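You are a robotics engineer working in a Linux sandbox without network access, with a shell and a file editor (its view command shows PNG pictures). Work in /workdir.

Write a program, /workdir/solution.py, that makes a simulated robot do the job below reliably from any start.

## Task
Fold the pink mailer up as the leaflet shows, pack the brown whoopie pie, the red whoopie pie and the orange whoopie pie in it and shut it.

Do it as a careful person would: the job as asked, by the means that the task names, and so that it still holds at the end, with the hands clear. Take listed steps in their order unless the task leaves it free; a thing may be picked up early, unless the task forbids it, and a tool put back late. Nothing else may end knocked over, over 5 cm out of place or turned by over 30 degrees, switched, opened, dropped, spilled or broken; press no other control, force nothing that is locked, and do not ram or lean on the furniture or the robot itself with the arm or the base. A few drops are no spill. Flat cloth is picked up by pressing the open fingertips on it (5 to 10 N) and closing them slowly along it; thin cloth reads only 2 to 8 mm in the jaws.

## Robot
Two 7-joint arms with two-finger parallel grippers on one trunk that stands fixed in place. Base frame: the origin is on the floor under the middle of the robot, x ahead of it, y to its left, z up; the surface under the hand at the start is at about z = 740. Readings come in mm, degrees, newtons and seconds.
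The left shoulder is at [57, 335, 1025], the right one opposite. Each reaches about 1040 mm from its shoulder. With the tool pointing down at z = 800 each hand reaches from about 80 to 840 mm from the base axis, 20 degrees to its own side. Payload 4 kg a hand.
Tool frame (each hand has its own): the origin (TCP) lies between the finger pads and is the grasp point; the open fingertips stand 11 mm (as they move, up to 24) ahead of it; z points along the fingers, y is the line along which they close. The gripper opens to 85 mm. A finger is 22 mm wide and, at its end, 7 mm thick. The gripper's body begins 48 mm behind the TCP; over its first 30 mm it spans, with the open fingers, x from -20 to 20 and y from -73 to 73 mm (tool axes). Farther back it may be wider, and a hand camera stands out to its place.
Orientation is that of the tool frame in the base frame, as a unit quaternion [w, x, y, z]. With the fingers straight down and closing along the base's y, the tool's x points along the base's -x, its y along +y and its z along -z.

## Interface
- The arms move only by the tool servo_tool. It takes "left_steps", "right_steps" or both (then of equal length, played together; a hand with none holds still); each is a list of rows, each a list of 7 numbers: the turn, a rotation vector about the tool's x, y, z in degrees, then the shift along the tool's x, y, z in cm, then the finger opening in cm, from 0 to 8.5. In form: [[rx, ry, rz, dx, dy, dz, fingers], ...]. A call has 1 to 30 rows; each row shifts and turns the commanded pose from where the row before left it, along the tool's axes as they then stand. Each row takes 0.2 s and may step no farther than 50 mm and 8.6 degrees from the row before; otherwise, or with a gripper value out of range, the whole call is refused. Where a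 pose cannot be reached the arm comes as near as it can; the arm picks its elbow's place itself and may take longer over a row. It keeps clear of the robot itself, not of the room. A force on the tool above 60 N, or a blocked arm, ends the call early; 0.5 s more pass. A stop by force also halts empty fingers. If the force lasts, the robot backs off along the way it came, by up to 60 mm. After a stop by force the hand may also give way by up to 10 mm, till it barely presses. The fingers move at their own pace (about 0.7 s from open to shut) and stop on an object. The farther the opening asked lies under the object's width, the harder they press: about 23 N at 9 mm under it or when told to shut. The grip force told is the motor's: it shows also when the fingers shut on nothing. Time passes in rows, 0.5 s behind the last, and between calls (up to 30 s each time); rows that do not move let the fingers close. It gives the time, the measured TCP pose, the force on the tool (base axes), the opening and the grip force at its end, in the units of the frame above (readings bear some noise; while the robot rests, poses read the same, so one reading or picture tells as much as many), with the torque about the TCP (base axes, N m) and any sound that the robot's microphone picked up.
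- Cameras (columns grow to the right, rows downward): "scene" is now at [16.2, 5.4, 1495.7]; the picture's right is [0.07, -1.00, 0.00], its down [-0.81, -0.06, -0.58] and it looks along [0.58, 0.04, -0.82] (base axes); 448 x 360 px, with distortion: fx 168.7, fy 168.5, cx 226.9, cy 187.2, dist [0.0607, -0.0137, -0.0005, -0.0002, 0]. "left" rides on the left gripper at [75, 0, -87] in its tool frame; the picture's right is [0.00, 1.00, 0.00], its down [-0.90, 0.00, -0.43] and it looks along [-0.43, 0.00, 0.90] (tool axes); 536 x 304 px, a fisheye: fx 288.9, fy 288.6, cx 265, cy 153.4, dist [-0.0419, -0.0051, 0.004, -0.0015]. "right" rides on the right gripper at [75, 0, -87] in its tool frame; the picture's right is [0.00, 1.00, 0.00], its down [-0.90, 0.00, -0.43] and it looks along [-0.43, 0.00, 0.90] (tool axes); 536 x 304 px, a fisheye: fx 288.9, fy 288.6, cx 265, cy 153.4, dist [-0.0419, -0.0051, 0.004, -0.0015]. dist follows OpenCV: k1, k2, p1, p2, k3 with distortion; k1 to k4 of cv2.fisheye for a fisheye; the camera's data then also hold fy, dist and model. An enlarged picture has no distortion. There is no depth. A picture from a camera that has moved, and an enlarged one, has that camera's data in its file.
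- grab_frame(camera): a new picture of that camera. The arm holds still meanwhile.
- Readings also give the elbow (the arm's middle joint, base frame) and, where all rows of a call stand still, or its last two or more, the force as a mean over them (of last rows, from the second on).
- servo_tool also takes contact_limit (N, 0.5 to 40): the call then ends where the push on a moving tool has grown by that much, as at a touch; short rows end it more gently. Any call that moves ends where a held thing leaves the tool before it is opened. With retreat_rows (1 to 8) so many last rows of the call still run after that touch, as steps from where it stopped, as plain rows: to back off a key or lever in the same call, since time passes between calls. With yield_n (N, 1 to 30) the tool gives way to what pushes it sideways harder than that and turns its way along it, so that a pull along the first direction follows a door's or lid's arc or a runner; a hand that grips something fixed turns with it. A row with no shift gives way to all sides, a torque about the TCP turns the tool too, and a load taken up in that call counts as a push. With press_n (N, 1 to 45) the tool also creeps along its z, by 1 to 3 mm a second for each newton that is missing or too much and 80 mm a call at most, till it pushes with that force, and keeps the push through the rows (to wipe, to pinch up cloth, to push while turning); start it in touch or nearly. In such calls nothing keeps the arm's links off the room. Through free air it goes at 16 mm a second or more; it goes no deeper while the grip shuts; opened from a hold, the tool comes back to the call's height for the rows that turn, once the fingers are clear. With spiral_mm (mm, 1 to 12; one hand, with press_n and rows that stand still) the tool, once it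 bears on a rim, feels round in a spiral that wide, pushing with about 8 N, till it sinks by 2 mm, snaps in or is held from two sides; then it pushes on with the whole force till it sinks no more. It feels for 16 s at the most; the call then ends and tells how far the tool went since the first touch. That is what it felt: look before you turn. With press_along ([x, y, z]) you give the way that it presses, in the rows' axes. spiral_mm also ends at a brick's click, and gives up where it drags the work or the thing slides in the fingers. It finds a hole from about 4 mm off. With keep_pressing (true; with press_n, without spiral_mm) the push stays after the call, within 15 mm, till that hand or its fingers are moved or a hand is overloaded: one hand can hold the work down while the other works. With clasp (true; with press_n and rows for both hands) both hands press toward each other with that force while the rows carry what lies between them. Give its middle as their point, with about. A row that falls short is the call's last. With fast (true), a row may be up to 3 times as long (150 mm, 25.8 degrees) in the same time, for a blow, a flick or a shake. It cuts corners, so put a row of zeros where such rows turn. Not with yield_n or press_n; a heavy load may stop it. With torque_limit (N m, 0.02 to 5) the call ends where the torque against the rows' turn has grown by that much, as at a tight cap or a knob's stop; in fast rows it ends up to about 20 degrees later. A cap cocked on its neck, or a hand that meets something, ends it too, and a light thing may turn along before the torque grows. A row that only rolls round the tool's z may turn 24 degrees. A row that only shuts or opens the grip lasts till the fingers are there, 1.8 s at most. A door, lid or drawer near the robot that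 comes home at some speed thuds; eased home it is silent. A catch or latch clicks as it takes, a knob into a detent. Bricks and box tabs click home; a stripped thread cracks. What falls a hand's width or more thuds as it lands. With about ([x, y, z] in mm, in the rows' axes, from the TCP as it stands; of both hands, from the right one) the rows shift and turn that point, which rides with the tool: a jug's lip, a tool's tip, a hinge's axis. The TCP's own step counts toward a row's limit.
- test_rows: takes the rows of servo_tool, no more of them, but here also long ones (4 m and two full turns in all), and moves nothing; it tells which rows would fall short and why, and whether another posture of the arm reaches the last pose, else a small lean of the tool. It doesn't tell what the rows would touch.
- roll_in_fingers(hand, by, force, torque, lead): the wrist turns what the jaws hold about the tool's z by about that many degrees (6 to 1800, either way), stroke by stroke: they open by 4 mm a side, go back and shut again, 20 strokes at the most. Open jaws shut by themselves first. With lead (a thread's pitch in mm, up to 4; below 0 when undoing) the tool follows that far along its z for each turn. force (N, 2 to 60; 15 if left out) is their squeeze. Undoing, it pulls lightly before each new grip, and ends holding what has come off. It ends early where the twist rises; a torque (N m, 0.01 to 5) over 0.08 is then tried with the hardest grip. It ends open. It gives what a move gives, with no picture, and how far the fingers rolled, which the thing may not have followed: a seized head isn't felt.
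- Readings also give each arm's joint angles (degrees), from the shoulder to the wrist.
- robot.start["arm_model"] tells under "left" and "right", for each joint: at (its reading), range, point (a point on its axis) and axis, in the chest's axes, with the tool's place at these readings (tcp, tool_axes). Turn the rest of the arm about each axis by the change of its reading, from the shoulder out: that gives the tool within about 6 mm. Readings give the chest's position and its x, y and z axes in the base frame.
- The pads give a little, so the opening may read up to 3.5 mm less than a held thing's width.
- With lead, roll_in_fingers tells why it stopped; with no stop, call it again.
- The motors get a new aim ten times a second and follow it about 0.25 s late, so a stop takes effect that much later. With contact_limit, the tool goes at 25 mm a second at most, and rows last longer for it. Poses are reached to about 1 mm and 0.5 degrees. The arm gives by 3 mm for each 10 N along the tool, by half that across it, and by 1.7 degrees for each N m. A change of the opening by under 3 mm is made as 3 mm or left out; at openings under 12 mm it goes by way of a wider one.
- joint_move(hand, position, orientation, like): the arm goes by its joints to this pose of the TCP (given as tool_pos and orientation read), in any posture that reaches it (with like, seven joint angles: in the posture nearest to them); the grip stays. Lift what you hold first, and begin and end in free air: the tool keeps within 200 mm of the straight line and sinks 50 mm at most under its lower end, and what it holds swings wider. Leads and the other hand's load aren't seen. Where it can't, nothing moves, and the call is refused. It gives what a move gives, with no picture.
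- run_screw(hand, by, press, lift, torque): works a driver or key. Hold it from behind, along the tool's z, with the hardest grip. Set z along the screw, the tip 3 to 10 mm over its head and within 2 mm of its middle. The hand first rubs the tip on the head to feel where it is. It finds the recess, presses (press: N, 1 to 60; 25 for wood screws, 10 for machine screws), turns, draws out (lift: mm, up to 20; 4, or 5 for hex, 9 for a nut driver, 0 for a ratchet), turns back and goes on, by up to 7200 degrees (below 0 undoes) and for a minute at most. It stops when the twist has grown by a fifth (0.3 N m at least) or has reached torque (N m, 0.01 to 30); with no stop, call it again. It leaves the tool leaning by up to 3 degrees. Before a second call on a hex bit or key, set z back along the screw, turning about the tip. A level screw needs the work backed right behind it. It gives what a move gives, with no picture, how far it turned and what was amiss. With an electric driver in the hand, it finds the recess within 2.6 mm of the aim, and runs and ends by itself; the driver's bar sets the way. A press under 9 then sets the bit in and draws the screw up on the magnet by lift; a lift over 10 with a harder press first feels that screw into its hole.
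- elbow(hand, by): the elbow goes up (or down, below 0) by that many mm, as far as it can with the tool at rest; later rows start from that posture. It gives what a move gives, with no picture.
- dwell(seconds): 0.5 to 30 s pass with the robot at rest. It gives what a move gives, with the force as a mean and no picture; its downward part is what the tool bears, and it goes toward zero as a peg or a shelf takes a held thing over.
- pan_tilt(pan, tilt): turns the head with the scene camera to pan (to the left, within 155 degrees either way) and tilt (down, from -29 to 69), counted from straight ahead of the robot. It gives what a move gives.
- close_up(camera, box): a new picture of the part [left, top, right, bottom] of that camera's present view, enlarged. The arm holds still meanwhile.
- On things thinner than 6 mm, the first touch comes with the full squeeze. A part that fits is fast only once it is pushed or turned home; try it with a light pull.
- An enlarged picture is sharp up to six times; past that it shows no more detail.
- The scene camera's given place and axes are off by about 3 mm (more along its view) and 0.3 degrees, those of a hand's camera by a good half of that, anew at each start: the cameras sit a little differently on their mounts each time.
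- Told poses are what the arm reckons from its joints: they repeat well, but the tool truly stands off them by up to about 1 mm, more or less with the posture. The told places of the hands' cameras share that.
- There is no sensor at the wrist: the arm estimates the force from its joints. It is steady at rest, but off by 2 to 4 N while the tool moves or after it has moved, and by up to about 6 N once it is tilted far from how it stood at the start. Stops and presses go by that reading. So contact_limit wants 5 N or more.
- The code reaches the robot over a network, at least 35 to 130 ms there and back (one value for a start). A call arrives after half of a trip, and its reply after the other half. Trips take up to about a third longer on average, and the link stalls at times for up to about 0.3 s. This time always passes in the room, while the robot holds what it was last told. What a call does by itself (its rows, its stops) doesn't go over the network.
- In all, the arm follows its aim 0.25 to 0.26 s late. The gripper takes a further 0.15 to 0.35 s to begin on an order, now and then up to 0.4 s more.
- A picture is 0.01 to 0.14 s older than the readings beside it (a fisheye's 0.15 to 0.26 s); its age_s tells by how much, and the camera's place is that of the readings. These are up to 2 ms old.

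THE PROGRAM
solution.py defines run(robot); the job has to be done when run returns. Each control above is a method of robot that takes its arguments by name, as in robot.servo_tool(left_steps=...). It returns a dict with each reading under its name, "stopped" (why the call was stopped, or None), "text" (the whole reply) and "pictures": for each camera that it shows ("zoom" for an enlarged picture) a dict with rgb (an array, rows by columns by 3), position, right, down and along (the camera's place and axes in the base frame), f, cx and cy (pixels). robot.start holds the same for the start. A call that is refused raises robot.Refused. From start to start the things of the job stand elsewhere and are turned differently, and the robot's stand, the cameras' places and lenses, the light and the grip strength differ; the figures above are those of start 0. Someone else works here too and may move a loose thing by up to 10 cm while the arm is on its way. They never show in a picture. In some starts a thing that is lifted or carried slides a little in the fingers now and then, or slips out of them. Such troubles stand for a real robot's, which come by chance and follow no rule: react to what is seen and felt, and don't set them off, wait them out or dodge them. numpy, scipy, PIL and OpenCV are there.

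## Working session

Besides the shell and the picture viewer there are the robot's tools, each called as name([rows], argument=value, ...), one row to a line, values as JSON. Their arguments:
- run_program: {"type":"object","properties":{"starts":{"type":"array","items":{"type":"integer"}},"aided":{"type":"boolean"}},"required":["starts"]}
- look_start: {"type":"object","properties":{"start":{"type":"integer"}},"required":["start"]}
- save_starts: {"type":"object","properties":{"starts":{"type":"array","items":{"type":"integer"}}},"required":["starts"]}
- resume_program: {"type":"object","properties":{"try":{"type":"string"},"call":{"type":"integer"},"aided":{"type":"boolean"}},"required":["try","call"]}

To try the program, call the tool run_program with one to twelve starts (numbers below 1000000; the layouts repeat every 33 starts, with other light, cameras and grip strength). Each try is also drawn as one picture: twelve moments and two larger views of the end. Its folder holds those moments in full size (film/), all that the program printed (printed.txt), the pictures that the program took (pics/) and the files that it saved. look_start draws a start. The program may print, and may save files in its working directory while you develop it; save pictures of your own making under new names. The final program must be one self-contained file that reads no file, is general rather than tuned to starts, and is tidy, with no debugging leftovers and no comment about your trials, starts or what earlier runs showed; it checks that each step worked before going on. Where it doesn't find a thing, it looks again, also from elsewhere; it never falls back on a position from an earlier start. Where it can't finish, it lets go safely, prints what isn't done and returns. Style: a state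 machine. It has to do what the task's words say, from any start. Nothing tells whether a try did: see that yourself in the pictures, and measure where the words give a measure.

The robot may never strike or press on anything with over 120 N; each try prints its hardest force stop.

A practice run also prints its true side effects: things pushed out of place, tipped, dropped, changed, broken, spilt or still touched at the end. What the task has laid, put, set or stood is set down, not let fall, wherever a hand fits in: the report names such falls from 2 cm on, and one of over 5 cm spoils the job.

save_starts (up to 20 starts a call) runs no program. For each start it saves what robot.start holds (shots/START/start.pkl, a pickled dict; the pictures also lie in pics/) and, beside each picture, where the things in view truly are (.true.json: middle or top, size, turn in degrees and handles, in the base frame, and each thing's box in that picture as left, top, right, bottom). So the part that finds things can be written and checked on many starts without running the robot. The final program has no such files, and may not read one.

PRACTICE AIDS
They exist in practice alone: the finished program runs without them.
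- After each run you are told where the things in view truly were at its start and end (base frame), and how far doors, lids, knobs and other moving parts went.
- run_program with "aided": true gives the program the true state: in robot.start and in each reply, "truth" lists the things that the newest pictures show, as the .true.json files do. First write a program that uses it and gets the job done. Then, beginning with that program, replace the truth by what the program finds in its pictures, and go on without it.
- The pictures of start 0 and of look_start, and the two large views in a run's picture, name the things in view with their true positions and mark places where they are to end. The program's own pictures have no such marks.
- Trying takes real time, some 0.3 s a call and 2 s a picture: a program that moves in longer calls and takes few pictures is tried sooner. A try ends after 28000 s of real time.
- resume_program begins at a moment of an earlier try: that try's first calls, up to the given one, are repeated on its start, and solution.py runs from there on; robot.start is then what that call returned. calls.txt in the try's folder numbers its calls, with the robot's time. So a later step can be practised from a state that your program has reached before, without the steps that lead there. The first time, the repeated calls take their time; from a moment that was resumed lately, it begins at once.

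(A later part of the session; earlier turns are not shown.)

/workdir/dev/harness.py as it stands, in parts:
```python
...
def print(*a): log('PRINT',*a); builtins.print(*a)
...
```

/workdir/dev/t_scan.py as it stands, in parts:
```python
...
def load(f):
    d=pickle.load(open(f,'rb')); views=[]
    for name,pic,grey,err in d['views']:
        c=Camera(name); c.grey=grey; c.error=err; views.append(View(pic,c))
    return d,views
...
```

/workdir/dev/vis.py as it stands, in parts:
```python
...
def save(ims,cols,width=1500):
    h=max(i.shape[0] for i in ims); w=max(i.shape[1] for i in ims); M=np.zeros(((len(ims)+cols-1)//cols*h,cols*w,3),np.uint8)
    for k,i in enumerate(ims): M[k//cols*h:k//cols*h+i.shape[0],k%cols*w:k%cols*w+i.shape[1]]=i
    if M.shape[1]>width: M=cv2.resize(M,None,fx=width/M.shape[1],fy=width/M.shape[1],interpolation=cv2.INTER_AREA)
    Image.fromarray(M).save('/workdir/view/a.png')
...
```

```bash
cd /workdir; cat dev/last.py; cat > dev/inbox.py <<'E'
from vis import *
from PIL import ImageDraw
run=sys.argv[1]; ims=[]
for d in sorted(glob.glob(f'/workdir/runs/{run}_*')):
    fs=sorted(glob.glob(d+'/pics/*_left.png'),key=lambda f:int(f.split('/')[-1].split('_')[0]))
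    best=None
    for f in fs[::-1][:16]:
        p=json.load(open(f[:-4]+'.json'))
        if p['along'][2]<-0.7 and 880<p['position'][2]<960 and p['position'][1]<-100 and abs(p['right'][1])>0.9: best=f; break
    im=Image.open(best).convert('RGB').crop((90,20,450,250)); ImageDraw.Draw(im).text((4,4),d.split('start')[1],fill='blue'); ims.append(np.array(im))
save(ims,4,1440)
E
python3 dev/inbox.py 106
```

```text
# last.py RUN n [cols] -> montage of the last n pictures
import glob,sys
from PIL import Image
fs=sorted(glob.glob(glob.glob('/workdir/runs/'+sys.argv[1]+'*')[0]+'/pics/*.png'))[-int(sys.argv[2]):]; c=int(sys.argv[3]) if len(sys.argv)>3 else 4
o=Image.new('RGB',(c*380,-(-len(fs)//c)*216))
for k,f in enumerate(fs):
    i=Image.open(f); i.thumbnail((379,215)); o.paste(i,(k%c*380,k//c*216))
o.save('/workdir/view/a.png'); print([f.split('/')[-1][:-4] for f in fs])
```

View /workdir/view/a.png

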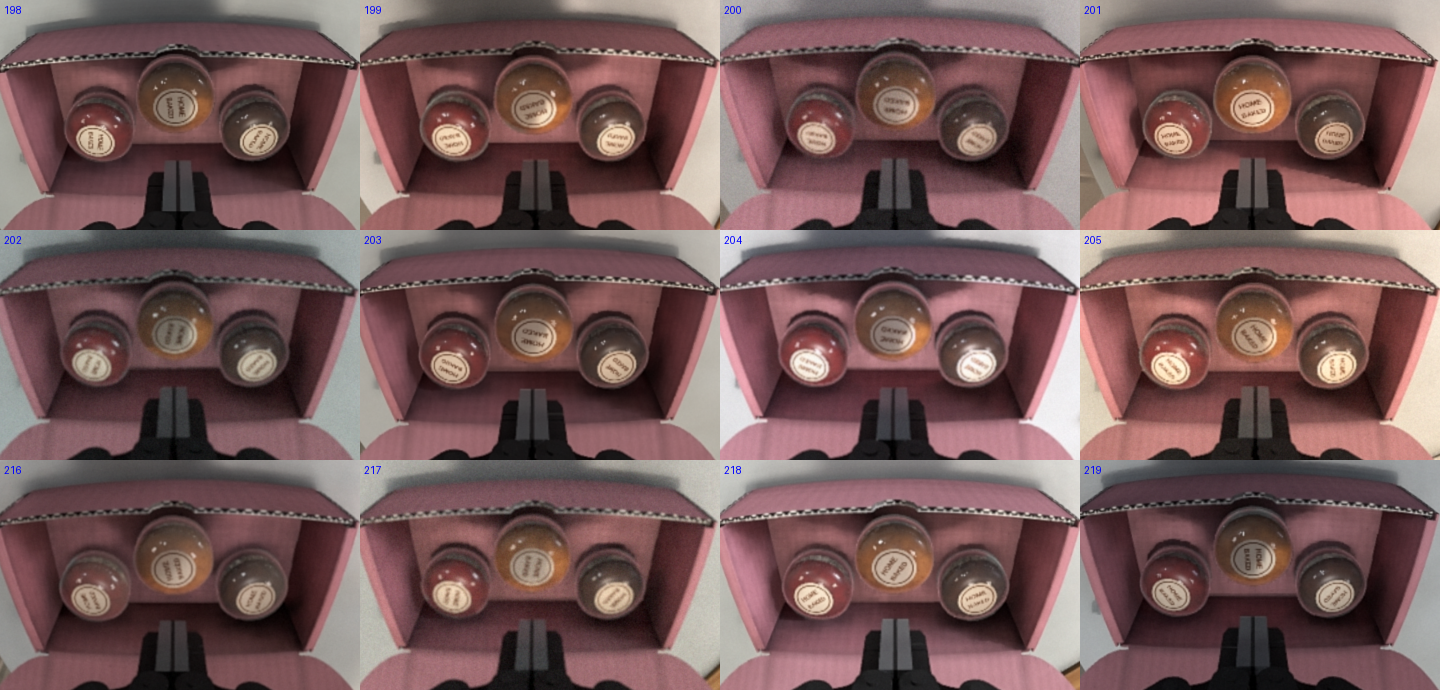

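```bash
cd /workdir; python3 - <<'E'
from PIL import Image, ImageDraw
import glob,json
def pics(run): return sorted(glob.glob(f'runs/{run}/pics/*.png'),key=lambda f:int(f.split('/')[-1].split('_')[0]))
def calls(run):
    ns=[int(l.split()[0]) for l in open(f'runs/{run}/calls.txt') if l[0].isdigit() and l.split()[3] in('grab_frame','close_up')]
    return dict(zip(ns,[f for f in pics(run) if not f.split('/')[-1].startswith('000')]))
for run in ('106_start216','106_start200','106_start219'):
    L=[l.split() for l in open(f'runs/{run}/calls.txt') if l[0].isdigit()]
    print(run,[(l[0],l[1]) for l in L if l[3]=='joint_move'])
C=calls('106_start200'); print([(n,f[-12:-4]) for n,f in C.items() if n>435])
C=calls('106_start219'); print([(n,f[-12:-4]) for n,f in C.items() if 305<n<375])
C=calls('106_start216'); print([(n,f[-12:-4]) for n,f in C.items() if 60<n<140])
E
```

```text
106_start216 [('1', '4.4'), ('2', '8.7'), ('31', '50.3'), ('32', '51.7'), ('95', '168.5'), ('96', '172.3'), ('289', '554.2'), ('295', '559.8'), ('428', '763.2'), ('429', '765.4'), ('448', '803.8'), ('449', '804.7')]
106_start200 [('1', '5.0'), ('2', '9.0'), ('64', '90.7'), ('65', '91.9'), ('300', '557.6'), ('310', '571.3'), ('444', '768.6'), ('445', '769.6'), ('464', '808.3'), ('465', '809.2'), ('493', '866.9'), ('494', '868.2')]
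106_start219 [('1', '4.5'), ('2', '8.4'), ('31', '50.9'), ('32', '52.5'), ('267', '513.4'), ('273', '518.7'), ('321', '579.6'), ('322', '580.4'), ('428', '760.5'), ('429', '762.4'), ('448', '798.5'), ('449', '799.3')]
[(439, '489_zoom'), (440, '490_left'), (441, '91_right'), (447, '498_zoom'), (448, '499_left'), (449, '00_right'), (459, '510_zoom'), (460, '511_left'), (461, '12_right'), (467, '518_zoom'), (468, '519_left'), (469, '20_right'), (476, '528_zoom'), (477, '529_left'), (478, '30_right'), (484, '536_zoom'), (485, '537_left'), (486, '38_right'), (495, '548_zoom'), (496, '549_left'), (497, '50_right'), (503, '556_zoom'), (504, '557_left'), (505, '58_right')]
[(306, '350_left'), (308, '352_left'), (312, '356_left'), (323, '368_zoom'), (324, '369_left'), (325, '70_right'), (327, '372_left'), (330, '375_zoom'), (332, '377_left'), (334, '379_left'), (336, '381_left'), (340, '385_left'), (346, '392_left'), (350, '396_zoom'), (351, '397_left'), (352, '98_right'), (354, '400_left'), (356, '402_left'), (358, '404_left'), (362, '408_left'), (368, '415_left'), (369, '416_zoom'), (370, '417_left'), (371, '18_right')]
[(61, '075_zoom'), (62, '076_left'), (63, '77_right'), (64, '078_zoom'), (65, '079_left'), (66, '80_right'), (76, '094_zoom'), (77, '095_left'), (78, '96_right'), (84, '103_zoom'), (85, '104_left'), (86, '05_right'), (97, '119_zoom'), (98, '120_left'), (99, '21_right'), (106, '129_zoom'), (107, '130_left'), (108, '31_right'), (119, '145_zoom'), (120, '146_left'), (121, '47_right'), (126, '152_zoom'), (127, '153_left'), (128, '54_right'), (137, '165_zoom'), (138, '166_left'), (139, '67_right')]
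```

```bash
cd /workdir; python3 - <<'E'
from PIL import Image, ImageDraw
F=[('200','528_zoom'),('200','536_zoom'),('200','548_zoom'),('200','556_zoom'),('219','356_left'),('219','368_zoom'),('219','375_zoom'),('219','377_left'),('216','103_zoom'),('216','119_zoom'),('216','129_zoom'),('216','145_zoom')]
o=Image.new('RGB',(1600,840))
for k,(r,n) in enumerate(F):
    i=Image.open(f'runs/106_start{r}/pics/{n}.png').convert('RGB'); i.thumbnail((398,278)); ImageDraw.Draw(i).text((3,3),r+' '+n,fill='blue'); o.paste(i,(k%4*400,k//4*280))
o.save('view/a.png')
E
sed -n 312,324p runs/106_start219/calls.txt; sed -n 84,97p runs/106_start216/calls.txt
```

```text
312 563.6 s grab_frame
313 564.7 s servo_tool
314 566.0 s servo_tool
315 569.0 s servo_tool
316 572.0 s servo_tool
317 573.0 s servo_tool
318 576.2 s servo_tool
319 577.0 s servo_tool
320 578.5 s servo_tool
321 579.6 s joint_move
322 580.4 s joint_move
323 580.5 s close_up
324 580.6 s grab_frame
84 142.7 s close_up
85 142.8 s grab_frame
86 142.9 s grab_frame
87 143.9 s servo_tool
88 146.7 s servo_tool
89 148.7 s servo_tool
90 151.7 s servo_tool
91 152.5 s servo_tool
92 153.8 s servo_tool
93 160.4 s servo_tool
94 163.0 s servo_tool
95 168.5 s joint_move
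96 172.3 s joint_move
97 172.3 s close_up
```

View /workdir/view/a.png

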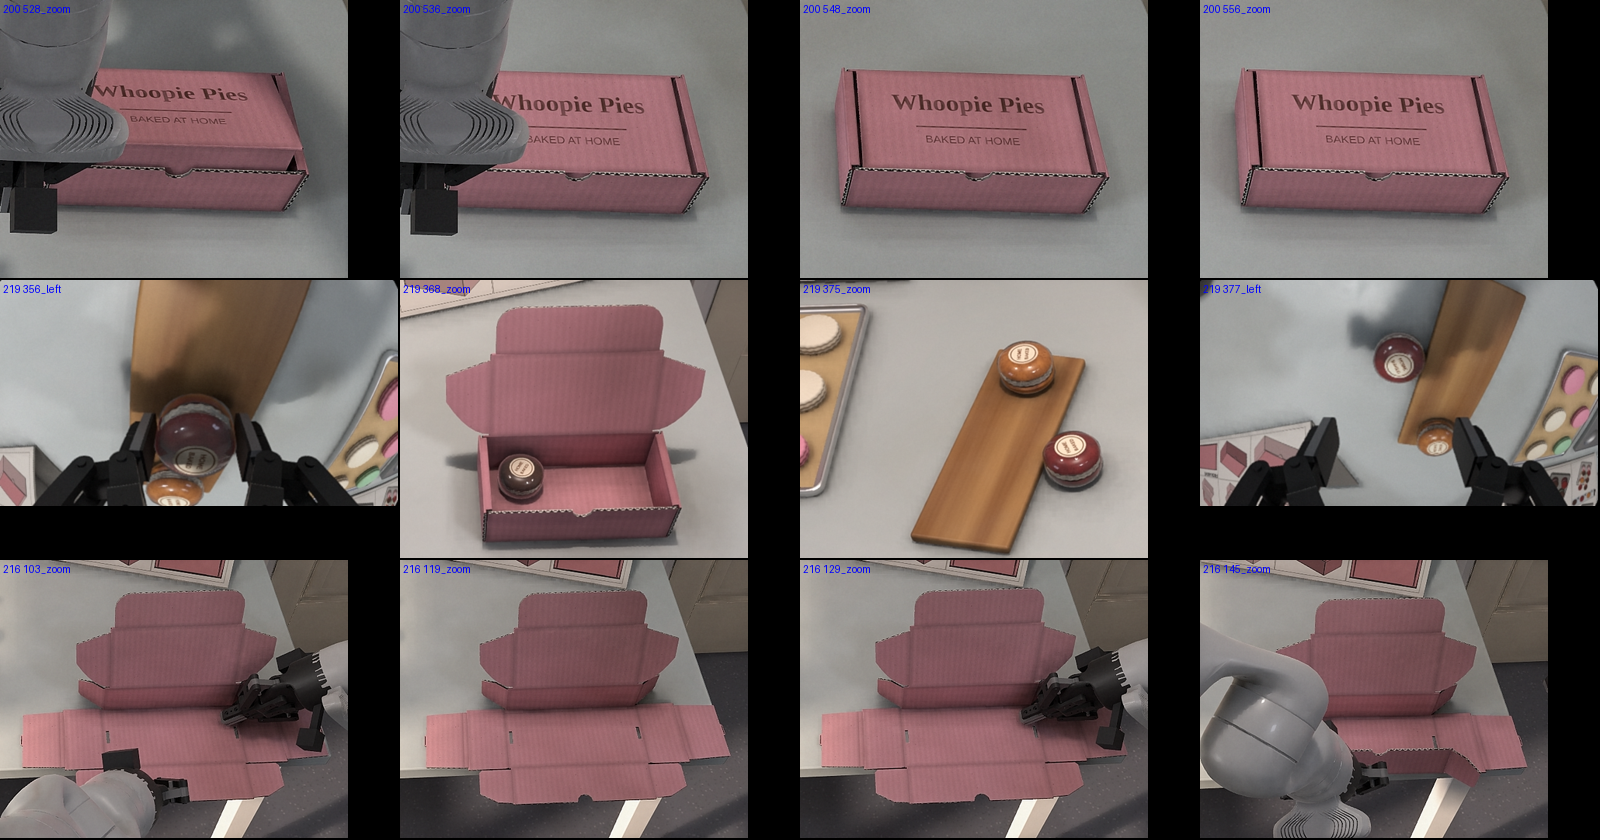

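```bash
cd /workdir
cmp solution.py dev/solution_106.py && echo same
```

```text
same
```

run_program(starts=[220,221,222,223,224,225,226,227,228,229,230])

```text
start 220: the program ran to its end; ended at 810 s after 460 calls; force stops 0; side effects: none; picture: runs/107_start220/film.png
truly, at the start (base frame, mm): pink mailer middle [565.0, -207.0, 741.0], turned -125.0 degrees; brown whoopie pie middle [724.0, 241.0, 766.0], turned -174.0 degrees; pink mailer inside top [568.0, -209.0, 743.0], turned -125.0 degrees; red whoopie pie middle [645.0, 213.0, 766.0], turned -160.0 degrees; orange whoopie pie middle [566.0, 185.0, 766.0], turned -146.0 degrees; pink mailer front wall middle [499.0, -161.0, 741.0], turned to 0.0 degrees (shut 90.0, open 0.0); pink mailer right front ear middle [430.0, -262.0, 741.0], turned to -0.0 degrees (shut 90.0, open 0.0); pink mailer right outer wall middle [489.0, -316.0, 741.0], turned to -0.0 degrees (shut 90.0, open 0.0); pink mailer right wall top middle [471.0, -342.0, 741.0], turned to -0.0 degrees (shut 90.0, open 0.0); pink mailer back wall middle [631.0, -253.0, 741.0], turned to -0.0 degrees (shut 90.0, open 0.0); serving board middle [645.0, 213.0, 745.0], turned -160.0 degrees; pink mailer right back ear middle [560.0, -352.0, 741.0], turned to 0.0 degrees (shut 90.0, open 0.0); pink mailer right inner wall middle [453.0, -368.0, 741.0], turned to -0.0 degrees (shut 90.0, open 0.0); pink mailer left front ear middle [569.0, -61.0, 741.0], turned to -0.0 degrees (shut 90.0, open 0.0); pink mailer left outer wall middle [640.0, -98.0, 741.0], turned to -0.0 degrees (shut 90.0, open 0.0); pink mailer left back ear middle [699.0, -151.0, 741.0], turned to 0.0 degrees (shut 90.0, open 0.0)
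truly, at the end (base frame, mm): pink mailer middle [502.0, -179.0, 741.0], turned -96.0 degrees; pink mailer inside top [506.0, -180.0, 743.0], turned -96.0 degrees; pink mailer right wall top middle [492.0, -279.0, 799.0], turned to 90.7 degrees (shut 90.0, open 0.0); pink mailer right front ear middle [463.0, -276.0, 769.0], turned to 89.4 degrees (shut 90.0, open 0.0); pink mailer right outer wall middle [492.0, -282.0, 771.0], turned to 89.5 degrees (shut 90.0, open 0.0); pink mailer right lid wing middle [494.0, -269.0, 776.0], turned to 93.9 degrees (shut 90.0, open 0.0); pink mailer right inner wall middle [493.0, -275.0, 771.0], turned to 88.6 degrees (shut 90.0, open 0.0); pink mailer lid middle [503.0, -179.0, 797.0], turned to 91.3 degrees (shut 90.0, open 0.0); pink mailer front wall middle [451.0, -174.0, 770.0], turned to 89.3 degrees (shut 90.0, open 0.0); pink mailer tuck flap middle [454.0, -174.0, 770.0], turned to 88.3 degrees (shut 90.0, open 0.0); pink mailer back wall middle [553.0, -184.0, 771.0], turned to 91.1 degrees (shut 90.0, open 0.0); berry cream round middle [670.0, 428.0, 750.0], turned 90.0 degrees; vanilla cream round middle [671.0, 512.0, 750.0], turned 90.0 degrees; pink mailer left wall top middle [512.0, -80.0, 800.0], turned to 88.0 degrees (shut 90.0, open 0.0); pink mailer left lid wing middle [512.0, -89.0, 776.0], turned to 94.4 degrees (shut 90.0, open 0.0); pink mailer left front ear middle [483.0, -77.0, 769.0], turned to 89.4 degrees (shut 90.0, open 0.0)
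truly, parts that move: pink mailer front wall turns from 90 (shut) to 0 (open) degrees: 0 at the start, -2.5 to 157.6 on the way, 89.3 at the end; pink mailer right front ear turns from 90 (shut) to 0 (open) degrees: -0 at the start, -67.2 to 149.5 on the way, 89.4 at the end; pink mailer right outer wall turns from 90 (shut) to 0 (open) degrees: -0 at the start, -0 to 90.4 on the way, 89.5 at the end; pink mailer right wall top turns from 90 (shut) to 0 (open) degrees: -0 at the start, -0 to 99.4 on the way, 90.7 at the end; pink mailer back wall turns from 90 (shut) to 0 (open) degrees: -0 at the start, -0.2 to 158.3 on the way, 91.1 at the end; pink mailer right back ear turns from 90 (shut) to 0 (open) degrees: 0 at the start, -69.5 to 147.4 on the way, 89.4 at the end; pink mailer right inner wall turns from 90 (shut) to 0 (open) degrees: -0 at the start, -0 to 104.7 on the way, 88.6 at the end; pink mailer left front ear turns from 90 (shut) to 0 (open) degrees: -0 at the start, -67.2 to 147.1 on the way, 89.4 at the end
The mailer is folded up, packed and shut.

start 221: the program ran to its end; ended at 797 s after 465 calls; force stops 0; side effects: none; picture: runs/107_start221/film.png
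truly, at the start (base frame, mm): pink mailer middle [491.0, -157.0, 742.0], turned -114.0 degrees; brown whoopie pie middle [683.0, 269.0, 766.0], turned -112.0 degrees; pink mailer inside top [495.0, -159.0, 743.0], turned -114.0 degrees; red whoopie pie middle [670.0, 186.0, 766.0], turned -98.0 degrees; orange whoopie pie middle [658.0, 103.0, 766.0], turned -84.0 degrees; pink mailer right back ear middle [513.0, -301.0, 742.0], turned to -0.0 degrees (shut 90.0, open 0.0); pink mailer right outer wall middle [437.0, -278.0, 742.0], turned to 0.0 degrees (shut 90.0, open 0.0); pink mailer back wall middle [565.0, -190.0, 742.0], turned to -0.0 degrees (shut 90.0, open 0.0); serving board middle [670.0, 186.0, 745.0], turned -98.0 degrees; pink mailer right wall top middle [423.0, -307.0, 742.0], turned to -0.0 degrees (shut 90.0, open 0.0); pink mailer left inner wall middle [571.0, 22.0, 742.0], turned to -0.0 degrees (shut 90.0, open 0.0); pink mailer right front ear middle [369.0, -236.0, 742.0], turned to -0.0 degrees (shut 90.0, open 0.0); pink mailer front wall middle [418.0, -124.0, 742.0], turned to -0.0 degrees (shut 90.0, open 0.0); pink mailer right inner wall middle [410.0, -336.0, 742.0], turned to -0.0 degrees (shut 90.0, open 0.0); pink mailer right lid wing middle [590.0, -326.0, 742.0], turned to -0.0 degrees (shut 90.0, open 0.0); pink mailer lid middle [636.0, -222.0, 742.0], turned to -0.0 degrees (shut 90.0, open 0.0)
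truly, at the end (base frame, mm): pink mailer middle [507.0, -176.0, 741.0], turned -92.0 degrees; pink mailer inside top [511.0, -176.0, 743.0], turned -92.0 degrees; pink mailer right wall top middle [504.0, -276.0, 800.0], turned to 88.6 degrees (shut 90.0, open 0.0); pink mailer right outer wall middle [504.0, -279.0, 771.0], turned to 89.5 degrees (shut 90.0, open 0.0); pink mailer right lid wing middle [506.0, -266.0, 776.0], turned to 94.0 degrees (shut 90.0, open 0.0); pink mailer right inner wall middle [504.0, -272.0, 771.0], turned to 90.7 degrees (shut 90.0, open 0.0); pink mailer front wall middle [455.0, -174.0, 770.0], turned to 89.4 degrees (shut 90.0, open 0.0); pink mailer lid middle [507.0, -176.0, 797.0], turned to 91.5 degrees (shut 90.0, open 0.0); pink mailer tuck flap middle [458.0, -174.0, 770.0], turned to 88.0 degrees (shut 90.0, open 0.0); pink mailer back wall middle [558.0, -177.0, 771.0], turned to 91.0 degrees (shut 90.0, open 0.0); berry cream round middle [670.0, 428.0, 750.0], turned 90.0 degrees; vanilla cream round middle [671.0, 512.0, 750.0], turned 90.0 degrees; pink mailer left wall top middle [509.0, -75.0, 800.0], turned to 83.1 degrees (shut 90.0, open 0.0); pink mailer left lid wing middle [510.0, -85.0, 776.0], turned to 92.6 degrees (shut 90.0, open 0.0); pink mailer left front ear middle [480.0, -75.0, 769.0], turned to 89.4 degrees (shut 90.0, open 0.0)
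truly, parts that move: pink mailer right back ear turns from 90 (shut) to 0 (open) degrees: -0 at the start, -73.7 to 146.2 on the way, 89.4 at the end; pink mailer right outer wall turns from 90 (shut) to 0 (open) degrees: 0 at the start, 0 to 90.4 on the way, 89.5 at the end; pink mailer back wall turns from 90 (shut) to 0 (open) degrees: -0 at the start, -0.1 to 159.6 on the way, 91 at the end; pink mailer right wall top turns from 90 (shut) to 0 (open) degrees: -0 at the start, -0 to 99.5 on the way, 88.6 at the end; pink mailer left inner wall turns from 90 (shut) to 0 (open) degrees: -0 at the start, -0 to 109.4 on the way, 96.1 at the end; pink mailer right front ear turns from 90 (shut) to 0 (open) degrees: -0 at the start, -67.4 to 148.9 on the way, 89.4 at the end; pink mailer front wall turns from 90 (shut) to 0 (open) degrees: -0 at the start, -2.3 to 157.6 on the way, 89.4 at the end; pink mailer right inner wall turns from 90 (shut) to 0 (open) degrees: -0 at the start, -0 to 108.6 on the way, 90.7 at the end
The mailer is folded up, packed and shut.

start 222: the program ran to its end; ended at 802 s after 460 calls; force stops 0; side effects: none; picture: runs/107_start222/film.png
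truly, at the start (base frame, mm): pink mailer middle [544.0, -195.0, 741.0], turned -117.0 degrees; brown whoopie pie middle [658.0, 238.0, 766.0], turned -170.0 degrees; pink mailer inside top [547.0, -197.0, 743.0], turned -117.0 degrees; red whoopie pie middle [581.0, 203.0, 766.0], turned -156.0 degrees; orange whoopie pie middle [504.0, 169.0, 766.0], turned -142.0 degrees; serving board middle [581.0, 203.0, 745.0], turned -156.0 degrees; pink mailer right outer wall middle [484.0, -313.0, 741.0], turned to -0.0 degrees (shut 90.0, open 0.0); pink mailer right front ear middle [418.0, -269.0, 741.0], turned to -0.0 degrees (shut 90.0, open 0.0); pink mailer front wall middle [472.0, -159.0, 741.0], turned to 0.0 degrees (shut 90.0, open 0.0); pink mailer right wall top middle [469.0, -342.0, 741.0], turned to -0.0 degrees (shut 90.0, open 0.0); pink mailer right back ear middle [559.0, -340.0, 741.0], turned to 0.0 degrees (shut 90.0, open 0.0); pink mailer right inner wall middle [455.0, -370.0, 741.0], turned to -0.0 degrees (shut 90.0, open 0.0); pink mailer back wall middle [616.0, -232.0, 741.0], turned to -0.0 degrees (shut 90.0, open 0.0); berry cream round middle [670.0, 428.0, 750.0], turned 90.0 degrees; pink mailer left front ear middle [529.0, -50.0, 741.0], turned to -0.0 degrees (shut 90.0, open 0.0); pink mailer left inner wall middle [633.0, -21.0, 741.0], turned to -0.0 degrees (shut 90.0, open 0.0)
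truly, at the end (base frame, mm): pink mailer middle [509.0, -178.0, 741.0], turned -96.0 degrees; pink mailer inside top [513.0, -178.0, 743.0], turned -96.0 degrees; pink mailer right wall top middle [500.0, -278.0, 799.0], turned to 94.2 degrees (shut 90.0, open 0.0); pink mailer right outer wall middle [499.0, -281.0, 771.0], turned to 89.5 degrees (shut 90.0, open 0.0); pink mailer right lid wing middle [502.0, -269.0, 777.0], turned to 92.9 degrees (shut 90.0, open 0.0); pink mailer right inner wall middle [500.0, -274.0, 771.0], turned to 85.1 degrees (shut 90.0, open 0.0); pink mailer lid middle [510.0, -178.0, 798.0], turned to 91.2 degrees (shut 90.0, open 0.0); pink mailer front wall middle [458.0, -173.0, 770.0], turned to 89.6 degrees (shut 90.0, open 0.0); pink mailer tuck flap middle [461.0, -173.0, 770.0], turned to 88.4 degrees (shut 90.0, open 0.0); pink mailer back wall middle [560.0, -183.0, 771.0], turned to 90.8 degrees (shut 90.0, open 0.0); berry cream round middle [670.0, 428.0, 750.0], turned 90.0 degrees; serving board middle [581.0, 203.0, 745.0], turned -156.0 degrees; vanilla cream round middle [671.0, 512.0, 750.0], turned 90.0 degrees; pink mailer left wall top middle [519.0, -78.0, 800.0], turned to 88.3 degrees (shut 90.0, open 0.0); pink mailer left lid wing middle [519.0, -88.0, 777.0], turned to 94.2 degrees (shut 90.0, open 0.0)
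truly, parts that move: pink mailer right outer wall turns from 90 (shut) to 0 (open) degrees: -0 at the start, -0 to 90.4 on the way, 89.5 at the end; pink mailer right front ear turns from 90 (shut) to 0 (open) degrees: -0 at the start, -70 to 148.2 on the way, 89.4 at the end; pink mailer front wall turns from 90 (shut) to 0 (open) degrees: 0 at the start, -2.6 to 158.4 on the way, 89.6 at the end; pink mailer right wall top turns from 90 (shut) to 0 (open) degrees: -0 at the start, -0 to 99.3 on the way, 94.2 at the end; pink mailer right back ear turns from 90 (shut) to 0 (open) degrees: 0 at the start, -72.1 to 147.4 on the way, 89.5 at the end; pink mailer right inner wall turns from 90 (shut) to 0 (open) degrees: -0 at the start, -0 to 102.3 on the way, 85.1 at the end; pink mailer back wall turns from 90 (shut) to 0 (open) degrees: -0 at the start, -0.3 to 159.1 on the way, 90.8 at the end; pink mailer left front ear turns from 90 (shut) to 0 (open) degrees: -0 at the start, -70 to 147.9 on the way, 89.4 at the end
The mailer is folded up, packed and shut.

start 223: the program ran to its end; ended at 838 s after 482 calls; force stops 0; side effects: none; picture: runs/107_start223/film.png
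truly, at the start (base frame, mm): pink mailer middle [624.0, -106.0, 742.0], turned -115.0 degrees; brown whoopie pie middle [512.0, 154.0, 767.0], turned -20.0 degrees; pink mailer inside top [628.0, -108.0, 743.0], turned -115.0 degrees; red whoopie pie middle [595.0, 146.0, 768.0], turned -6.0 degrees; orange whoopie pie middle [679.0, 139.0, 769.0], turned 8.0 degrees; serving board middle [596.0, 146.0, 747.0], turned -6.0 degrees; pink mailer left front ear middle [605.0, 38.0, 742.0], turned to -0.0 degrees (shut 90.0, open 0.0); pink mailer right front ear middle [501.0, -183.0, 742.0], turned to -0.0 degrees (shut 90.0, open 0.0); pink mailer front wall middle [552.0, -72.0, 742.0], turned to 0.1 degrees (shut 90.0, open 0.0); berry cream round middle [670.0, 378.0, 750.0], turned 90.0 degrees; pink mailer left inner wall middle [708.0, 72.0, 742.0], turned to 0.0 degrees (shut 90.0, open 0.0); pink mailer left wall top middle [695.0, 43.0, 742.0], turned to -0.1 degrees (shut 90.0, open 0.0); pink mailer right outer wall middle [568.0, -226.0, 742.0], turned to -0.0 degrees (shut 90.0, open 0.0); pink mailer left outer wall middle [681.0, 14.0, 742.0], turned to -0.0 degrees (shut 90.0, open 0.0); pink mailer right wall top middle [554.0, -255.0, 742.0], turned to -0.0 degrees (shut 90.0, open 0.0); pink mailer right inner wall middle [541.0, -284.0, 742.0], turned to -0.0 degrees (shut 90.0, open 0.0)
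truly, at the end (base frame, mm): pink mailer middle [509.0, -172.0, 741.0], turned -96.0 degrees; pink mailer inside top [513.0, -173.0, 743.0], turned -96.0 degrees; pink mailer right wall top middle [498.0, -272.0, 799.0], turned to 90.7 degrees (shut 90.0, open 0.0); pink mailer right outer wall middle [498.0, -275.0, 771.0], turned to 89.5 degrees (shut 90.0, open 0.0); pink mailer right lid wing middle [500.0, -263.0, 776.0], turned to 92.1 degrees (shut 90.0, open 0.0); pink mailer right inner wall middle [498.0, -268.0, 771.0], turned to 88.6 degrees (shut 90.0, open 0.0); pink mailer lid middle [510.0, -172.0, 798.0], turned to 91.4 degrees (shut 90.0, open 0.0); pink mailer front wall middle [458.0, -167.0, 770.0], turned to 89.5 degrees (shut 90.0, open 0.0); pink mailer tuck flap middle [461.0, -167.0, 770.0], turned to 88.2 degrees (shut 90.0, open 0.0); pink mailer back wall middle [560.0, -178.0, 771.0], turned to 90.9 degrees (shut 90.0, open 0.0); berry cream round middle [670.0, 378.0, 750.0], turned 90.0 degrees; vanilla cream round middle [671.0, 462.0, 750.0], turned 90.0 degrees; pink mailer left wall top middle [520.0, -73.0, 800.0], turned to 82.9 degrees (shut 90.0, open 0.0)
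truly, parts that move: pink mailer left front ear turns from 90 (shut) to 0 (open) degrees: -0 at the start, -68.1 to 149 on the way, 89.4 at the end; pink mailer right front ear turns from 90 (shut) to 0 (open) degrees: -0 at the start, -68.1 to 149.2 on the way, 89.4 at the end; pink mailer front wall turns from 90 (shut) to 0 (open) degrees: 0.1 at the start, -2.5 to 157.8 on the way, 89.5 at the end; pink mailer left inner wall turns from 90 (shut) to 0 (open) degrees: 0 at the start, 0 to 109.4 on the way, 96.3 at the end; pink mailer left wall top turns from 90 (shut) to 0 (open) degrees: -0.1 at the start, -0.1 to 97.9 on the way, 82.9 at the end; pink mailer right outer wall turns from 90 (shut) to 0 (open) degrees: -0 at the start, -0 to 90.4 on the way, 89.5 at the end; pink mailer left outer wall turns from 90 (shut) to 0 (open) degrees: -0 at the start, -0 to 90.4 on the way, 89.6 at the end; pink mailer right wall top turns from 90 (shut) to 0 (open) degrees: -0 at the start, -0 to 99.4 on the way, 90.7 at the end
The mailer is folded up, packed and shut.

start 224: the program ran to its end; ended at 812 s after 465 calls; force stops 0; side effects: none; picture: runs/107_start224/film.png
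truly, at the start (base frame, mm): pink mailer middle [581.0, -233.0, 741.0], turned -58.0 degrees; brown whoopie pie middle [611.0, 106.0, 766.0], turned 47.0 degrees; pink mailer inside top [584.0, -231.0, 743.0], turned -58.0 degrees; red whoopie pie middle [652.0, 180.0, 766.0], turned 61.0 degrees; orange whoopie pie middle [693.0, 253.0, 766.0], turned 75.0 degrees; pink mailer front wall middle [513.0, -276.0, 741.0], turned to 0.0 degrees (shut 90.0, open 0.0); pink mailer left front ear middle [449.0, -171.0, 741.0], turned to -0.0 degrees (shut 90.0, open 0.0); pink mailer left outer wall middle [511.0, -121.0, 741.0], turned to -0.0 degrees (shut 90.0, open 0.0); pink mailer left wall top middle [493.0, -93.0, 741.0], turned to -0.0 degrees (shut 90.0, open 0.0); pink mailer back wall middle [649.0, -190.0, 741.0], turned to -0.0 degrees (shut 90.0, open 0.0); pink mailer left inner wall middle [477.0, -67.0, 741.0], turned to -0.0 degrees (shut 90.0, open 0.0); pink mailer left back ear middle [583.0, -87.0, 741.0], turned to 0.0 degrees (shut 90.0, open 0.0); pink mailer right front ear middle [579.0, -379.0, 741.0], turned to -0.0 degrees (shut 90.0, open 0.0); serving board middle [652.0, 180.0, 745.0], turned 61.0 degrees; pink mailer right outer wall middle [651.0, -346.0, 741.0], turned to -0.0 degrees (shut 90.0, open 0.0); pink mailer right wall top middle [668.0, -373.0, 741.0], turned to -0.0 degrees (shut 90.0, open 0.0)
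truly, at the end (base frame, mm): pink mailer middle [513.0, -176.0, 741.0], turned -93.0 degrees; pink mailer inside top [517.0, -176.0, 743.0], turned -93.0 degrees; pink mailer right wall top middle [508.0, -276.0, 799.0], turned to 91.9 degrees (shut 90.0, open 0.0); pink mailer right outer wall middle [507.0, -280.0, 771.0], turned to 89.5 degrees (shut 90.0, open 0.0); pink mailer right lid wing middle [509.0, -266.0, 776.0], turned to 95.2 degrees (shut 90.0, open 0.0); pink mailer right inner wall middle [508.0, -272.0, 771.0], turned to 87.4 degrees (shut 90.0, open 0.0); pink mailer front wall middle [462.0, -173.0, 770.0], turned to 89.5 degrees (shut 90.0, open 0.0); pink mailer lid middle [514.0, -176.0, 797.0], turned to 91.5 degrees (shut 90.0, open 0.0); pink mailer tuck flap middle [465.0, -173.0, 770.0], turned to 88.0 degrees (shut 90.0, open 0.0); pink mailer back wall middle [564.0, -179.0, 771.0], turned to 91.0 degrees (shut 90.0, open 0.0); pink mailer left wall top middle [519.0, -76.0, 800.0], turned to 83.1 degrees (shut 90.0, open 0.0); pink mailer left lid wing middle [520.0, -86.0, 776.0], turned to 93.6 degrees (shut 90.0, open 0.0)
truly, parts that move: pink mailer front wall turns from 90 (shut) to 0 (open) degrees: 0 at the start, -2.4 to 157.6 on the way, 89.5 at the end; pink mailer left front ear turns from 90 (shut) to 0 (open) degrees: -0 at the start, -67.4 to 148.2 on the way, 89.4 at the end; pink mailer left outer wall turns from 90 (shut) to 0 (open) degrees: -0 at the start, -0 to 90.4 on the way, 89.6 at the end; pink mailer left wall top turns from 90 (shut) to 0 (open) degrees: -0 at the start, -0 to 98.6 on the way, 83.1 at the end; pink mailer back wall turns from 90 (shut) to 0 (open) degrees: -0 at the start, -0.3 to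 159.5 on the way, 91 at the end; pink mailer left inner wall turns from 90 (shut) to 0 (open) degrees: -0 at the start, -0 to 109.2 on the way, 96.2 at the end; pink mailer left back ear turns from 90 (shut) to 0 (open) degrees: 0 at the start, -73.6 to 146.4 on the way, 89.5 at the end; pink mailer right front ear turns from 90 (shut) to 0 (open) degrees: -0 at the start, -67.4 to 150.3 on the way, 89.4 at the end
The mailer is folded up, packed and shut.

start 225: the program ran to its end; ended at 838 s after 481 calls; force stops 0; side effects: none; picture: runs/107_start225/film.png
truly, at the start (base frame, mm): pink mailer middle [616.0, -222.0, 742.0], turned 17.0 degrees; brown whoopie pie middle [711.0, 112.0, 766.0], turned 129.0 degrees; pink mailer inside top [615.0, -218.0, 743.0], turned 17.0 degrees; red whoopie pie middle [644.0, 162.0, 766.0], turned 143.0 degrees; orange whoopie pie middle [577.0, 213.0, 766.0], turned 157.0 degrees; pink mailer left wall top middle [459.0, -271.0, 742.0], turned to -0.0 degrees (shut 90.0, open 0.0); pink mailer left outer wall middle [490.0, -261.0, 742.0], turned to 0.0 degrees (shut 90.0, open 0.0); pink mailer left inner wall middle [429.0, -280.0, 742.0], turned to -0.0 degrees (shut 90.0, open 0.0); pink mailer left front ear middle [522.0, -334.0, 742.0], turned to -0.0 degrees (shut 90.0, open 0.0); pink mailer left back ear middle [476.0, -183.0, 742.0], turned to 0.0 degrees (shut 90.0, open 0.0); pink mailer left lid wing middle [461.0, -103.0, 742.0], turned to -0.0 degrees (shut 90.0, open 0.0); pink mailer front wall middle [640.0, -299.0, 742.0], turned to -0.0 degrees (shut 90.0, open 0.0); pink mailer back wall middle [593.0, -145.0, 742.0], turned to -0.0 degrees (shut 90.0, open 0.0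); pink mailer tuck flap middle [548.0, 2.0, 741.0], turned to 0.0 degrees (shut 90.0, open 0.0); pink mailer lid middle [570.0, -70.0, 742.0], turned to -0.0 degrees (shut 90.0, open 0.0); serving board middle [644.0, 162.0, 745.0], turned 143.0 degrees
truly, at the end (base frame, mm): pink mailer middle [502.0, -179.0, 741.0], turned -93.0 degrees; pink mailer inside top [506.0, -179.0, 743.0], turned -93.0 degrees; pink mailer right wall top middle [497.0, -279.0, 800.0], turned to 87.2 degrees (shut 90.0, open 0.0); pink mailer right outer wall middle [497.0, -283.0, 771.0], turned to 89.5 degrees (shut 90.0, open 0.0); pink mailer right lid wing middle [498.0, -270.0, 776.0], turned to 93.7 degrees (shut 90.0, open 0.0); pink mailer right inner wall middle [497.0, -275.0, 772.0], turned to 92.1 degrees (shut 90.0, open 0.0); pink mailer lid middle [502.0, -179.0, 797.0], turned to 91.5 degrees (shut 90.0, open 0.0); pink mailer front wall middle [450.0, -177.0, 770.0], turned to 89.5 degrees (shut 90.0, open 0.0); pink mailer tuck flap middle [453.0, -177.0, 770.0], turned to 88.0 degrees (shut 90.0, open 0.0); pink mailer back wall middle [553.0, -182.0, 771.0], turned to 90.9 degrees (shut 90.0, open 0.0); berry cream round middle [670.0, 428.0, 750.0], turned 90.0 degrees; vanilla cream round middle [671.0, 512.0, 750.0], turned 90.0 degrees; pink mailer left wall top middle [507.0, -79.0, 800.0], turned to 87.5 degrees (shut 90.0, open 0.0); pink mailer left lid wing middle [507.0, -88.0, 776.0], turned to 92.3 degrees (shut 90.0, open 0.0); pink mailer left front ear middle [477.0, -78.0, 769.0], turned to 89.4 degrees (shut 90.0, open 0.0); pink mailer left inner wall middle [506.0, -83.0, 772.0], turned to 91.8 degrees (shut 90.0, open 0.0)
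truly, parts that move: pink mailer left wall top turns from 90 (shut) to 0 (open) degrees: -0 at the start, -0 to 98.6 on the way, 87.5 at the end; pink mailer left outer wall turns from 90 (shut) to 0 (open) degrees: 0 at the start, 0 to 90.4 on the way, 89.5 at the end; pink mailer left inner wall turns from 90 (shut) to 0 (open) degrees: -0 at the start, -0 to 101.2 on the way, 91.8 at the end; pink mailer left front ear turns from 90 (shut) to 0 (open) degrees: -0 at the start, -68 to 147.9 on the way, 89.4 at the end; pink mailer left back ear turns from 90 (shut) to 0 (open) degrees: 0 at the start, -72.5 to 146.1 on the way, 89.4 at the end; pink mailer left lid wing turns from 90 (shut) to 0 (open) degrees: -0 at the start, -0 to 155.6 on the way, 92.3 at the end; pink mailer front wall turns from 90 (shut) to 0 (open) degrees: -0 at the start, -2.6 to 157.8 on the way, 89.5 at the end; pink mailer back wall turns from 90 (shut) to 0 (open) degrees: -0 at the start, -0.4 to 159.2 on the way, 90.9 at the end
The mailer is folded up, packed and shut.

start 226: the program ran to its end; ended at 829 s after 459 calls; force stops 0; side effects: none; picture: runs/107_start226/film.png
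truly, at the start (base frame, mm): pink mailer middle [617.0, -139.0, 741.0], turned -121.0 degrees; brown whoopie pie middle [752.0, 138.0, 766.0], turned 93.0 degrees; pink mailer inside top [620.0, -141.0, 743.0], turned -121.0 degrees; red whoopie pie middle [728.0, 219.0, 766.0], turned 107.0 degrees; orange whoopie pie middle [704.0, 299.0, 766.0], turned 121.0 degrees; serving board middle [728.0, 219.0, 745.0], turned 107.0 degrees; pink mailer right front ear middle [486.0, -203.0, 741.0], turned to -0.0 degrees (shut 90.0, open 0.0); pink mailer front wall middle [548.0, -98.0, 741.0], turned to 0.0 degrees (shut 90.0, open 0.0); pink mailer right outer wall middle [549.0, -252.0, 741.0], turned to -0.0 degrees (shut 90.0, open 0.0); pink mailer right wall top middle [532.0, -280.0, 741.0], turned to -0.0 degrees (shut 90.0, open 0.0); pink mailer right inner wall middle [516.0, -307.0, 741.0], turned to -0.0 degrees (shut 90.0, open 0.0); berry cream round middle [820.0, 428.0, 750.0], turned 90.0 degrees; pink mailer left front ear middle [612.0, 7.0, 741.0], turned to -0.0 degrees (shut 90.0, open 0.0); pink mailer right back ear middle [622.0, -284.0, 741.0], turned to 0.0 degrees (shut 90.0, open 0.0); pink mailer left inner wall middle [718.0, 30.0, 741.0], turned to -0.0 degrees (shut 90.0, open 0.0); pink mailer left wall top middle [701.0, 3.0, 741.0], turned to -0.0 degrees (shut 90.0, open 0.0)
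truly, at the end (base frame, mm): pink mailer middle [585.0, -175.0, 741.0], turned -94.0 degrees; pink mailer inside top [589.0, -175.0, 743.0], turned -94.0 degrees; pink mailer right wall top middle [578.0, -275.0, 800.0], turned to 86.3 degrees (shut 90.0, open 0.0); pink mailer right front ear middle [549.0, -272.0, 769.0], turned to 89.4 degrees (shut 90.0, open 0.0); pink mailer right outer wall middle [578.0, -278.0, 771.0], turned to 89.5 degrees (shut 90.0, open 0.0); pink mailer right inner wall middle [578.0, -271.0, 772.0], turned to 93.0 degrees (shut 90.0, open 0.0); pink mailer right lid wing middle [580.0, -265.0, 776.0], turned to 93.7 degrees (shut 90.0, open 0.0); pink mailer front wall middle [534.0, -171.0, 770.0], turned to 89.4 degrees (shut 90.0, open 0.0); pink mailer tuck flap middle [537.0, -171.0, 769.0], turned to 88.0 degrees (shut 90.0, open 0.0); pink mailer lid middle [586.0, -175.0, 797.0], turned to 91.5 degrees (shut 90.0, open 0.0)
truly, parts that move: pink mailer right front ear turns from 90 (shut) to 0 (open) degrees: -0 at the start, -61.3 to 149.9 on the way, 89.4 at the end; pink mailer front wall turns from 90 (shut) to 0 (open) degrees: 0 at the start, -2.4 to 155.7 on the way, 89.4 at the end; pink mailer right outer wall turns from 90 (shut) to 0 (open) degrees: -0 at the start, -0 to 90.4 on the way, 89.5 at the end; pink mailer right wall top turns from 90 (shut) to 0 (open) degrees: -0 at the start, -0 to 99.4 on the way, 86.3 at the end; pink mailer right inner wall turns from 90 (shut) to 0 (open) degrees: -0 at the start, -0 to 109.7 on the way, 93 at the end; pink mailer left front ear turns from 90 (shut) to 0 (open) degrees: -0 at the start, -61.3 to 148 on the way, 89.4 at the end; pink mailer right back ear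 turns from 90 (shut) to 0 (open) degrees: 0 at the start, -72.6 to 146.7 on the way, 89.4 at the end; pink mailer left inner wall turns from 90 (shut) to 0 (open) degrees: -0 at the start, -0 to 108 on the way, 92.6 at the end
The mailer is folded up, packed and shut.

start 227: the program ran to its end; ended at 813 s after 465 calls; force stops 0; side effects: none; picture: runs/107_start227/film.png
truly, at the start (base frame, mm): pink mailer middle [541.0, -234.0, 741.0], turned -107.0 degrees; brown whoopie pie middle [755.0, 84.0, 766.0], turned 158.0 degrees; pink mailer inside top [545.0, -235.0, 743.0], turned -107.0 degrees; red whoopie pie middle [671.0, 96.0, 766.0], turned 172.0 degrees; orange whoopie pie middle [588.0, 108.0, 766.0], turned -174.0 degrees; pink mailer front wall middle [464.0, -210.0, 741.0], turned to 0.0 degrees (shut 90.0, open 0.0); pink mailer left front ear middle [502.0, -93.0, 741.0], turned to -0.0 degrees (shut 90.0, open 0.0); pink mailer left inner wall middle [599.0, -46.0, 741.0], turned to -0.0 degrees (shut 90.0, open 0.0); pink mailer right front ear middle [429.0, -327.0, 741.0], turned to -0.0 degrees (shut 90.0, open 0.0); pink mailer left wall top middle [590.0, -76.0, 741.0], turned to -0.0 degrees (shut 90.0, open 0.0); serving board middle [671.0, 96.0, 745.0], turned 172.0 degrees; pink mailer left outer wall middle [580.0, -107.0, 741.0], turned to -0.0 degrees (shut 90.0, open 0.0); pink mailer right outer wall middle [501.0, -360.0, 741.0], turned to -0.0 degrees (shut 90.0, open 0.0); pink mailer back wall middle [618.0, -258.0, 741.0], turned to -0.0 degrees (shut 90.0, open 0.0); pink mailer right wall top middle [492.0, -391.0, 741.0], turned to -0.0 degrees (shut 90.0, open 0.0); pink mailer left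 back ear middle [653.0, -140.0, 741.0], turned to 0.0 degrees (shut 90.0, open 0.0)
truly, at the end (base frame, mm): pink mailer middle [513.0, -180.0, 741.0], turned -97.0 degrees; pink mailer inside top [517.0, -181.0, 743.0], turned -97.0 degrees; pink mailer right wall top middle [500.0, -280.0, 799.0], turned to 94.4 degrees (shut 90.0, open 0.0); pink mailer right outer wall middle [500.0, -283.0, 771.0], turned to 89.5 degrees (shut 90.0, open 0.0); pink mailer right lid wing middle [502.0, -272.0, 777.0], turned to 90.5 degrees (shut 90.0, open 0.0); pink mailer right inner wall middle [501.0, -276.0, 771.0], turned to 84.9 degrees (shut 90.0, open 0.0); pink mailer lid middle [513.0, -180.0, 798.0], turned to 91.0 degrees (shut 90.0, open 0.0); pink mailer front wall middle [461.0, -174.0, 770.0], turned to 89.6 degrees (shut 90.0, open 0.0); pink mailer tuck flap middle [464.0, -174.0, 771.0], turned to 88.6 degrees (shut 90.0, open 0.0); pink mailer back wall middle [563.0, -187.0, 771.0], turned to 90.8 degrees (shut 90.0, open 0.0); vanilla cream round middle [672.0, 412.0, 750.0], turned 90.0 degrees; berry cream round middle [671.0, 328.0, 750.0], turned 90.0 degrees; pink mailer left wall top middle [525.0, -81.0, 800.0], turned to 83.7 degrees (shut 90.0, open 0.0); pink mailer left lid wing middle [525.0, -90.0, 777.0], turned to 92.7 degrees (shut 90.0, open 0.0)
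truly, parts that move: pink mailer front wall turns from 90 (shut) to 0 (open) degrees: 0 at the start, -2.5 to 157.9 on the way, 89.6 at the end; pink mailer left front ear turns from 90 (shut) to 0 (open) degrees: -0 at the start, -68.2 to 147.4 on the way, 89.4 at the end; pink mailer left inner wall turns from 90 (shut) to 0 (open) degrees: -0 at the start, -0 to 109.5 on the way, 95.5 at the end; pink mailer right front ear turns from 90 (shut) to 0 (open) degrees: -0 at the start, -68.2 to 148.7 on the way, 89.4 at the end; pink mailer left wall top turns from 90 (shut) to 0 (open) degrees: -0 at the start, -0 to 98.5 on the way, 83.7 at the end; pink mailer left outer wall turns from 90 (shut) to 0 (open) degrees: -0 at the start, -0 to 90.4 on the way, 89.5 at the end; pink mailer right outer wall turns from 90 (shut) to 0 (open) degrees: -0 at the start, -0 to 90.4 on the way, 89.5 at the end; pink mailer back wall turns from 90 (shut) to 0 (open) degrees: -0 at the start, -0.2 to 159.1 on the way, 90.8 at the end
The mailer is folded up, packed and shut.

start 228: the program ran to its end; ended at 861 s after 476 calls; force stops 0; side effects: none; picture: runs/107_start228/film.png
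truly, at the start (base frame, mm): pink mailer middle [625.0, -188.0, 742.0], turned 142.0 degrees; brown whoopie pie middle [581.0, 157.0, 766.0], turned -39.0 degrees; pink mailer inside top [623.0, -191.0, 743.0], turned 142.0 degrees; red whoopie pie middle [657.0, 121.0, 766.0], turned -25.0 degrees; orange whoopie pie middle [733.0, 85.0, 766.0], turned -11.0 degrees; pink mailer right back ear middle [480.0, -174.0, 742.0], turned to -0.0 degrees (shut 90.0, open 0.0); pink mailer right lid wing middle [437.0, -243.0, 742.0], turned to -0.0 degrees (shut 90.0, open 0.0); pink mailer back wall middle [575.0, -251.0, 742.0], turned to -0.0 degrees (shut 90.0, open 0.0); pink mailer right outer wall middle [521.0, -106.0, 742.0], turned to 0.0 degrees (shut 90.0, open 0.0); pink mailer lid middle [526.0, -313.0, 742.0], turned to -0.0 degrees (shut 90.0, open 0.0); pink mailer right wall top middle [495.0, -86.0, 742.0], turned to -0.0 degrees (shut 90.0, open 0.0); pink mailer right inner wall middle [471.0, -66.0, 742.0], turned to -0.0 degrees (shut 90.0, open 0.0); pink mailer tuck flap middle [480.0, -372.0, 741.0], turned to 0.0 degrees (shut 90.0, open 0.0); pink mailer right front ear middle [578.0, -50.0, 742.0], turned to -0.0 degrees (shut 90.0, open 0.0); pink mailer front wall middle [675.0, -125.0, 742.0], turned to -0.0 degrees (shut 90.0, open 0.0); pink mailer left back ear middle [672.0, -325.0, 742.0], turned to 0.0 degrees (shut 90.0, open 0.0)
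truly, at the end (base frame, mm): pink mailer middle [499.0, -193.0, 741.0], turned -97.0 degrees; pink mailer inside top [503.0, -194.0, 743.0], turned -97.0 degrees; pink mailer right wall top middle [487.0, -292.0, 799.0], turned to 91.9 degrees (shut 90.0, open 0.0); pink mailer right outer wall middle [486.0, -296.0, 771.0], turned to 89.5 degrees (shut 90.0, open 0.0); pink mailer right lid wing middle [489.0, -284.0, 776.0], turned to 91.9 degrees (shut 90.0, open 0.0); pink mailer right inner wall middle [487.0, -289.0, 771.0], turned to 87.4 degrees (shut 90.0, open 0.0); pink mailer lid middle [500.0, -193.0, 797.0], turned to 91.5 degrees (shut 90.0, open 0.0); pink mailer front wall middle [448.0, -187.0, 770.0], turned to 89.5 degrees (shut 90.0, open 0.0); pink mailer tuck flap middle [451.0, -187.0, 770.0], turned to 88.0 degrees (shut 90.0, open 0.0); pink mailer back wall middle [550.0, -199.0, 771.0], turned to 91.0 degrees (shut 90.0, open 0.0); vanilla cream round middle [671.0, 412.0, 750.0], turned 90.0 degrees; pink mailer left wall top middle [511.0, -94.0, 800.0], turned to 85.8 degrees (shut 90.0, open 0.0); berry cream round middle [670.0, 328.0, 750.0], turned 90.0 degrees; pink mailer left lid wing middle [512.0, -103.0, 776.0], turned to 94.0 degrees (shut 90.0, open 0.0); pink mailer left front ear middle [482.0, -90.0, 769.0], turned to 89.4 degrees (shut 90.0, open 0.0); pink mailer left inner wall middle [511.0, -97.0, 772.0], turned to 93.5 degrees (shut 90.0, open 0.0)
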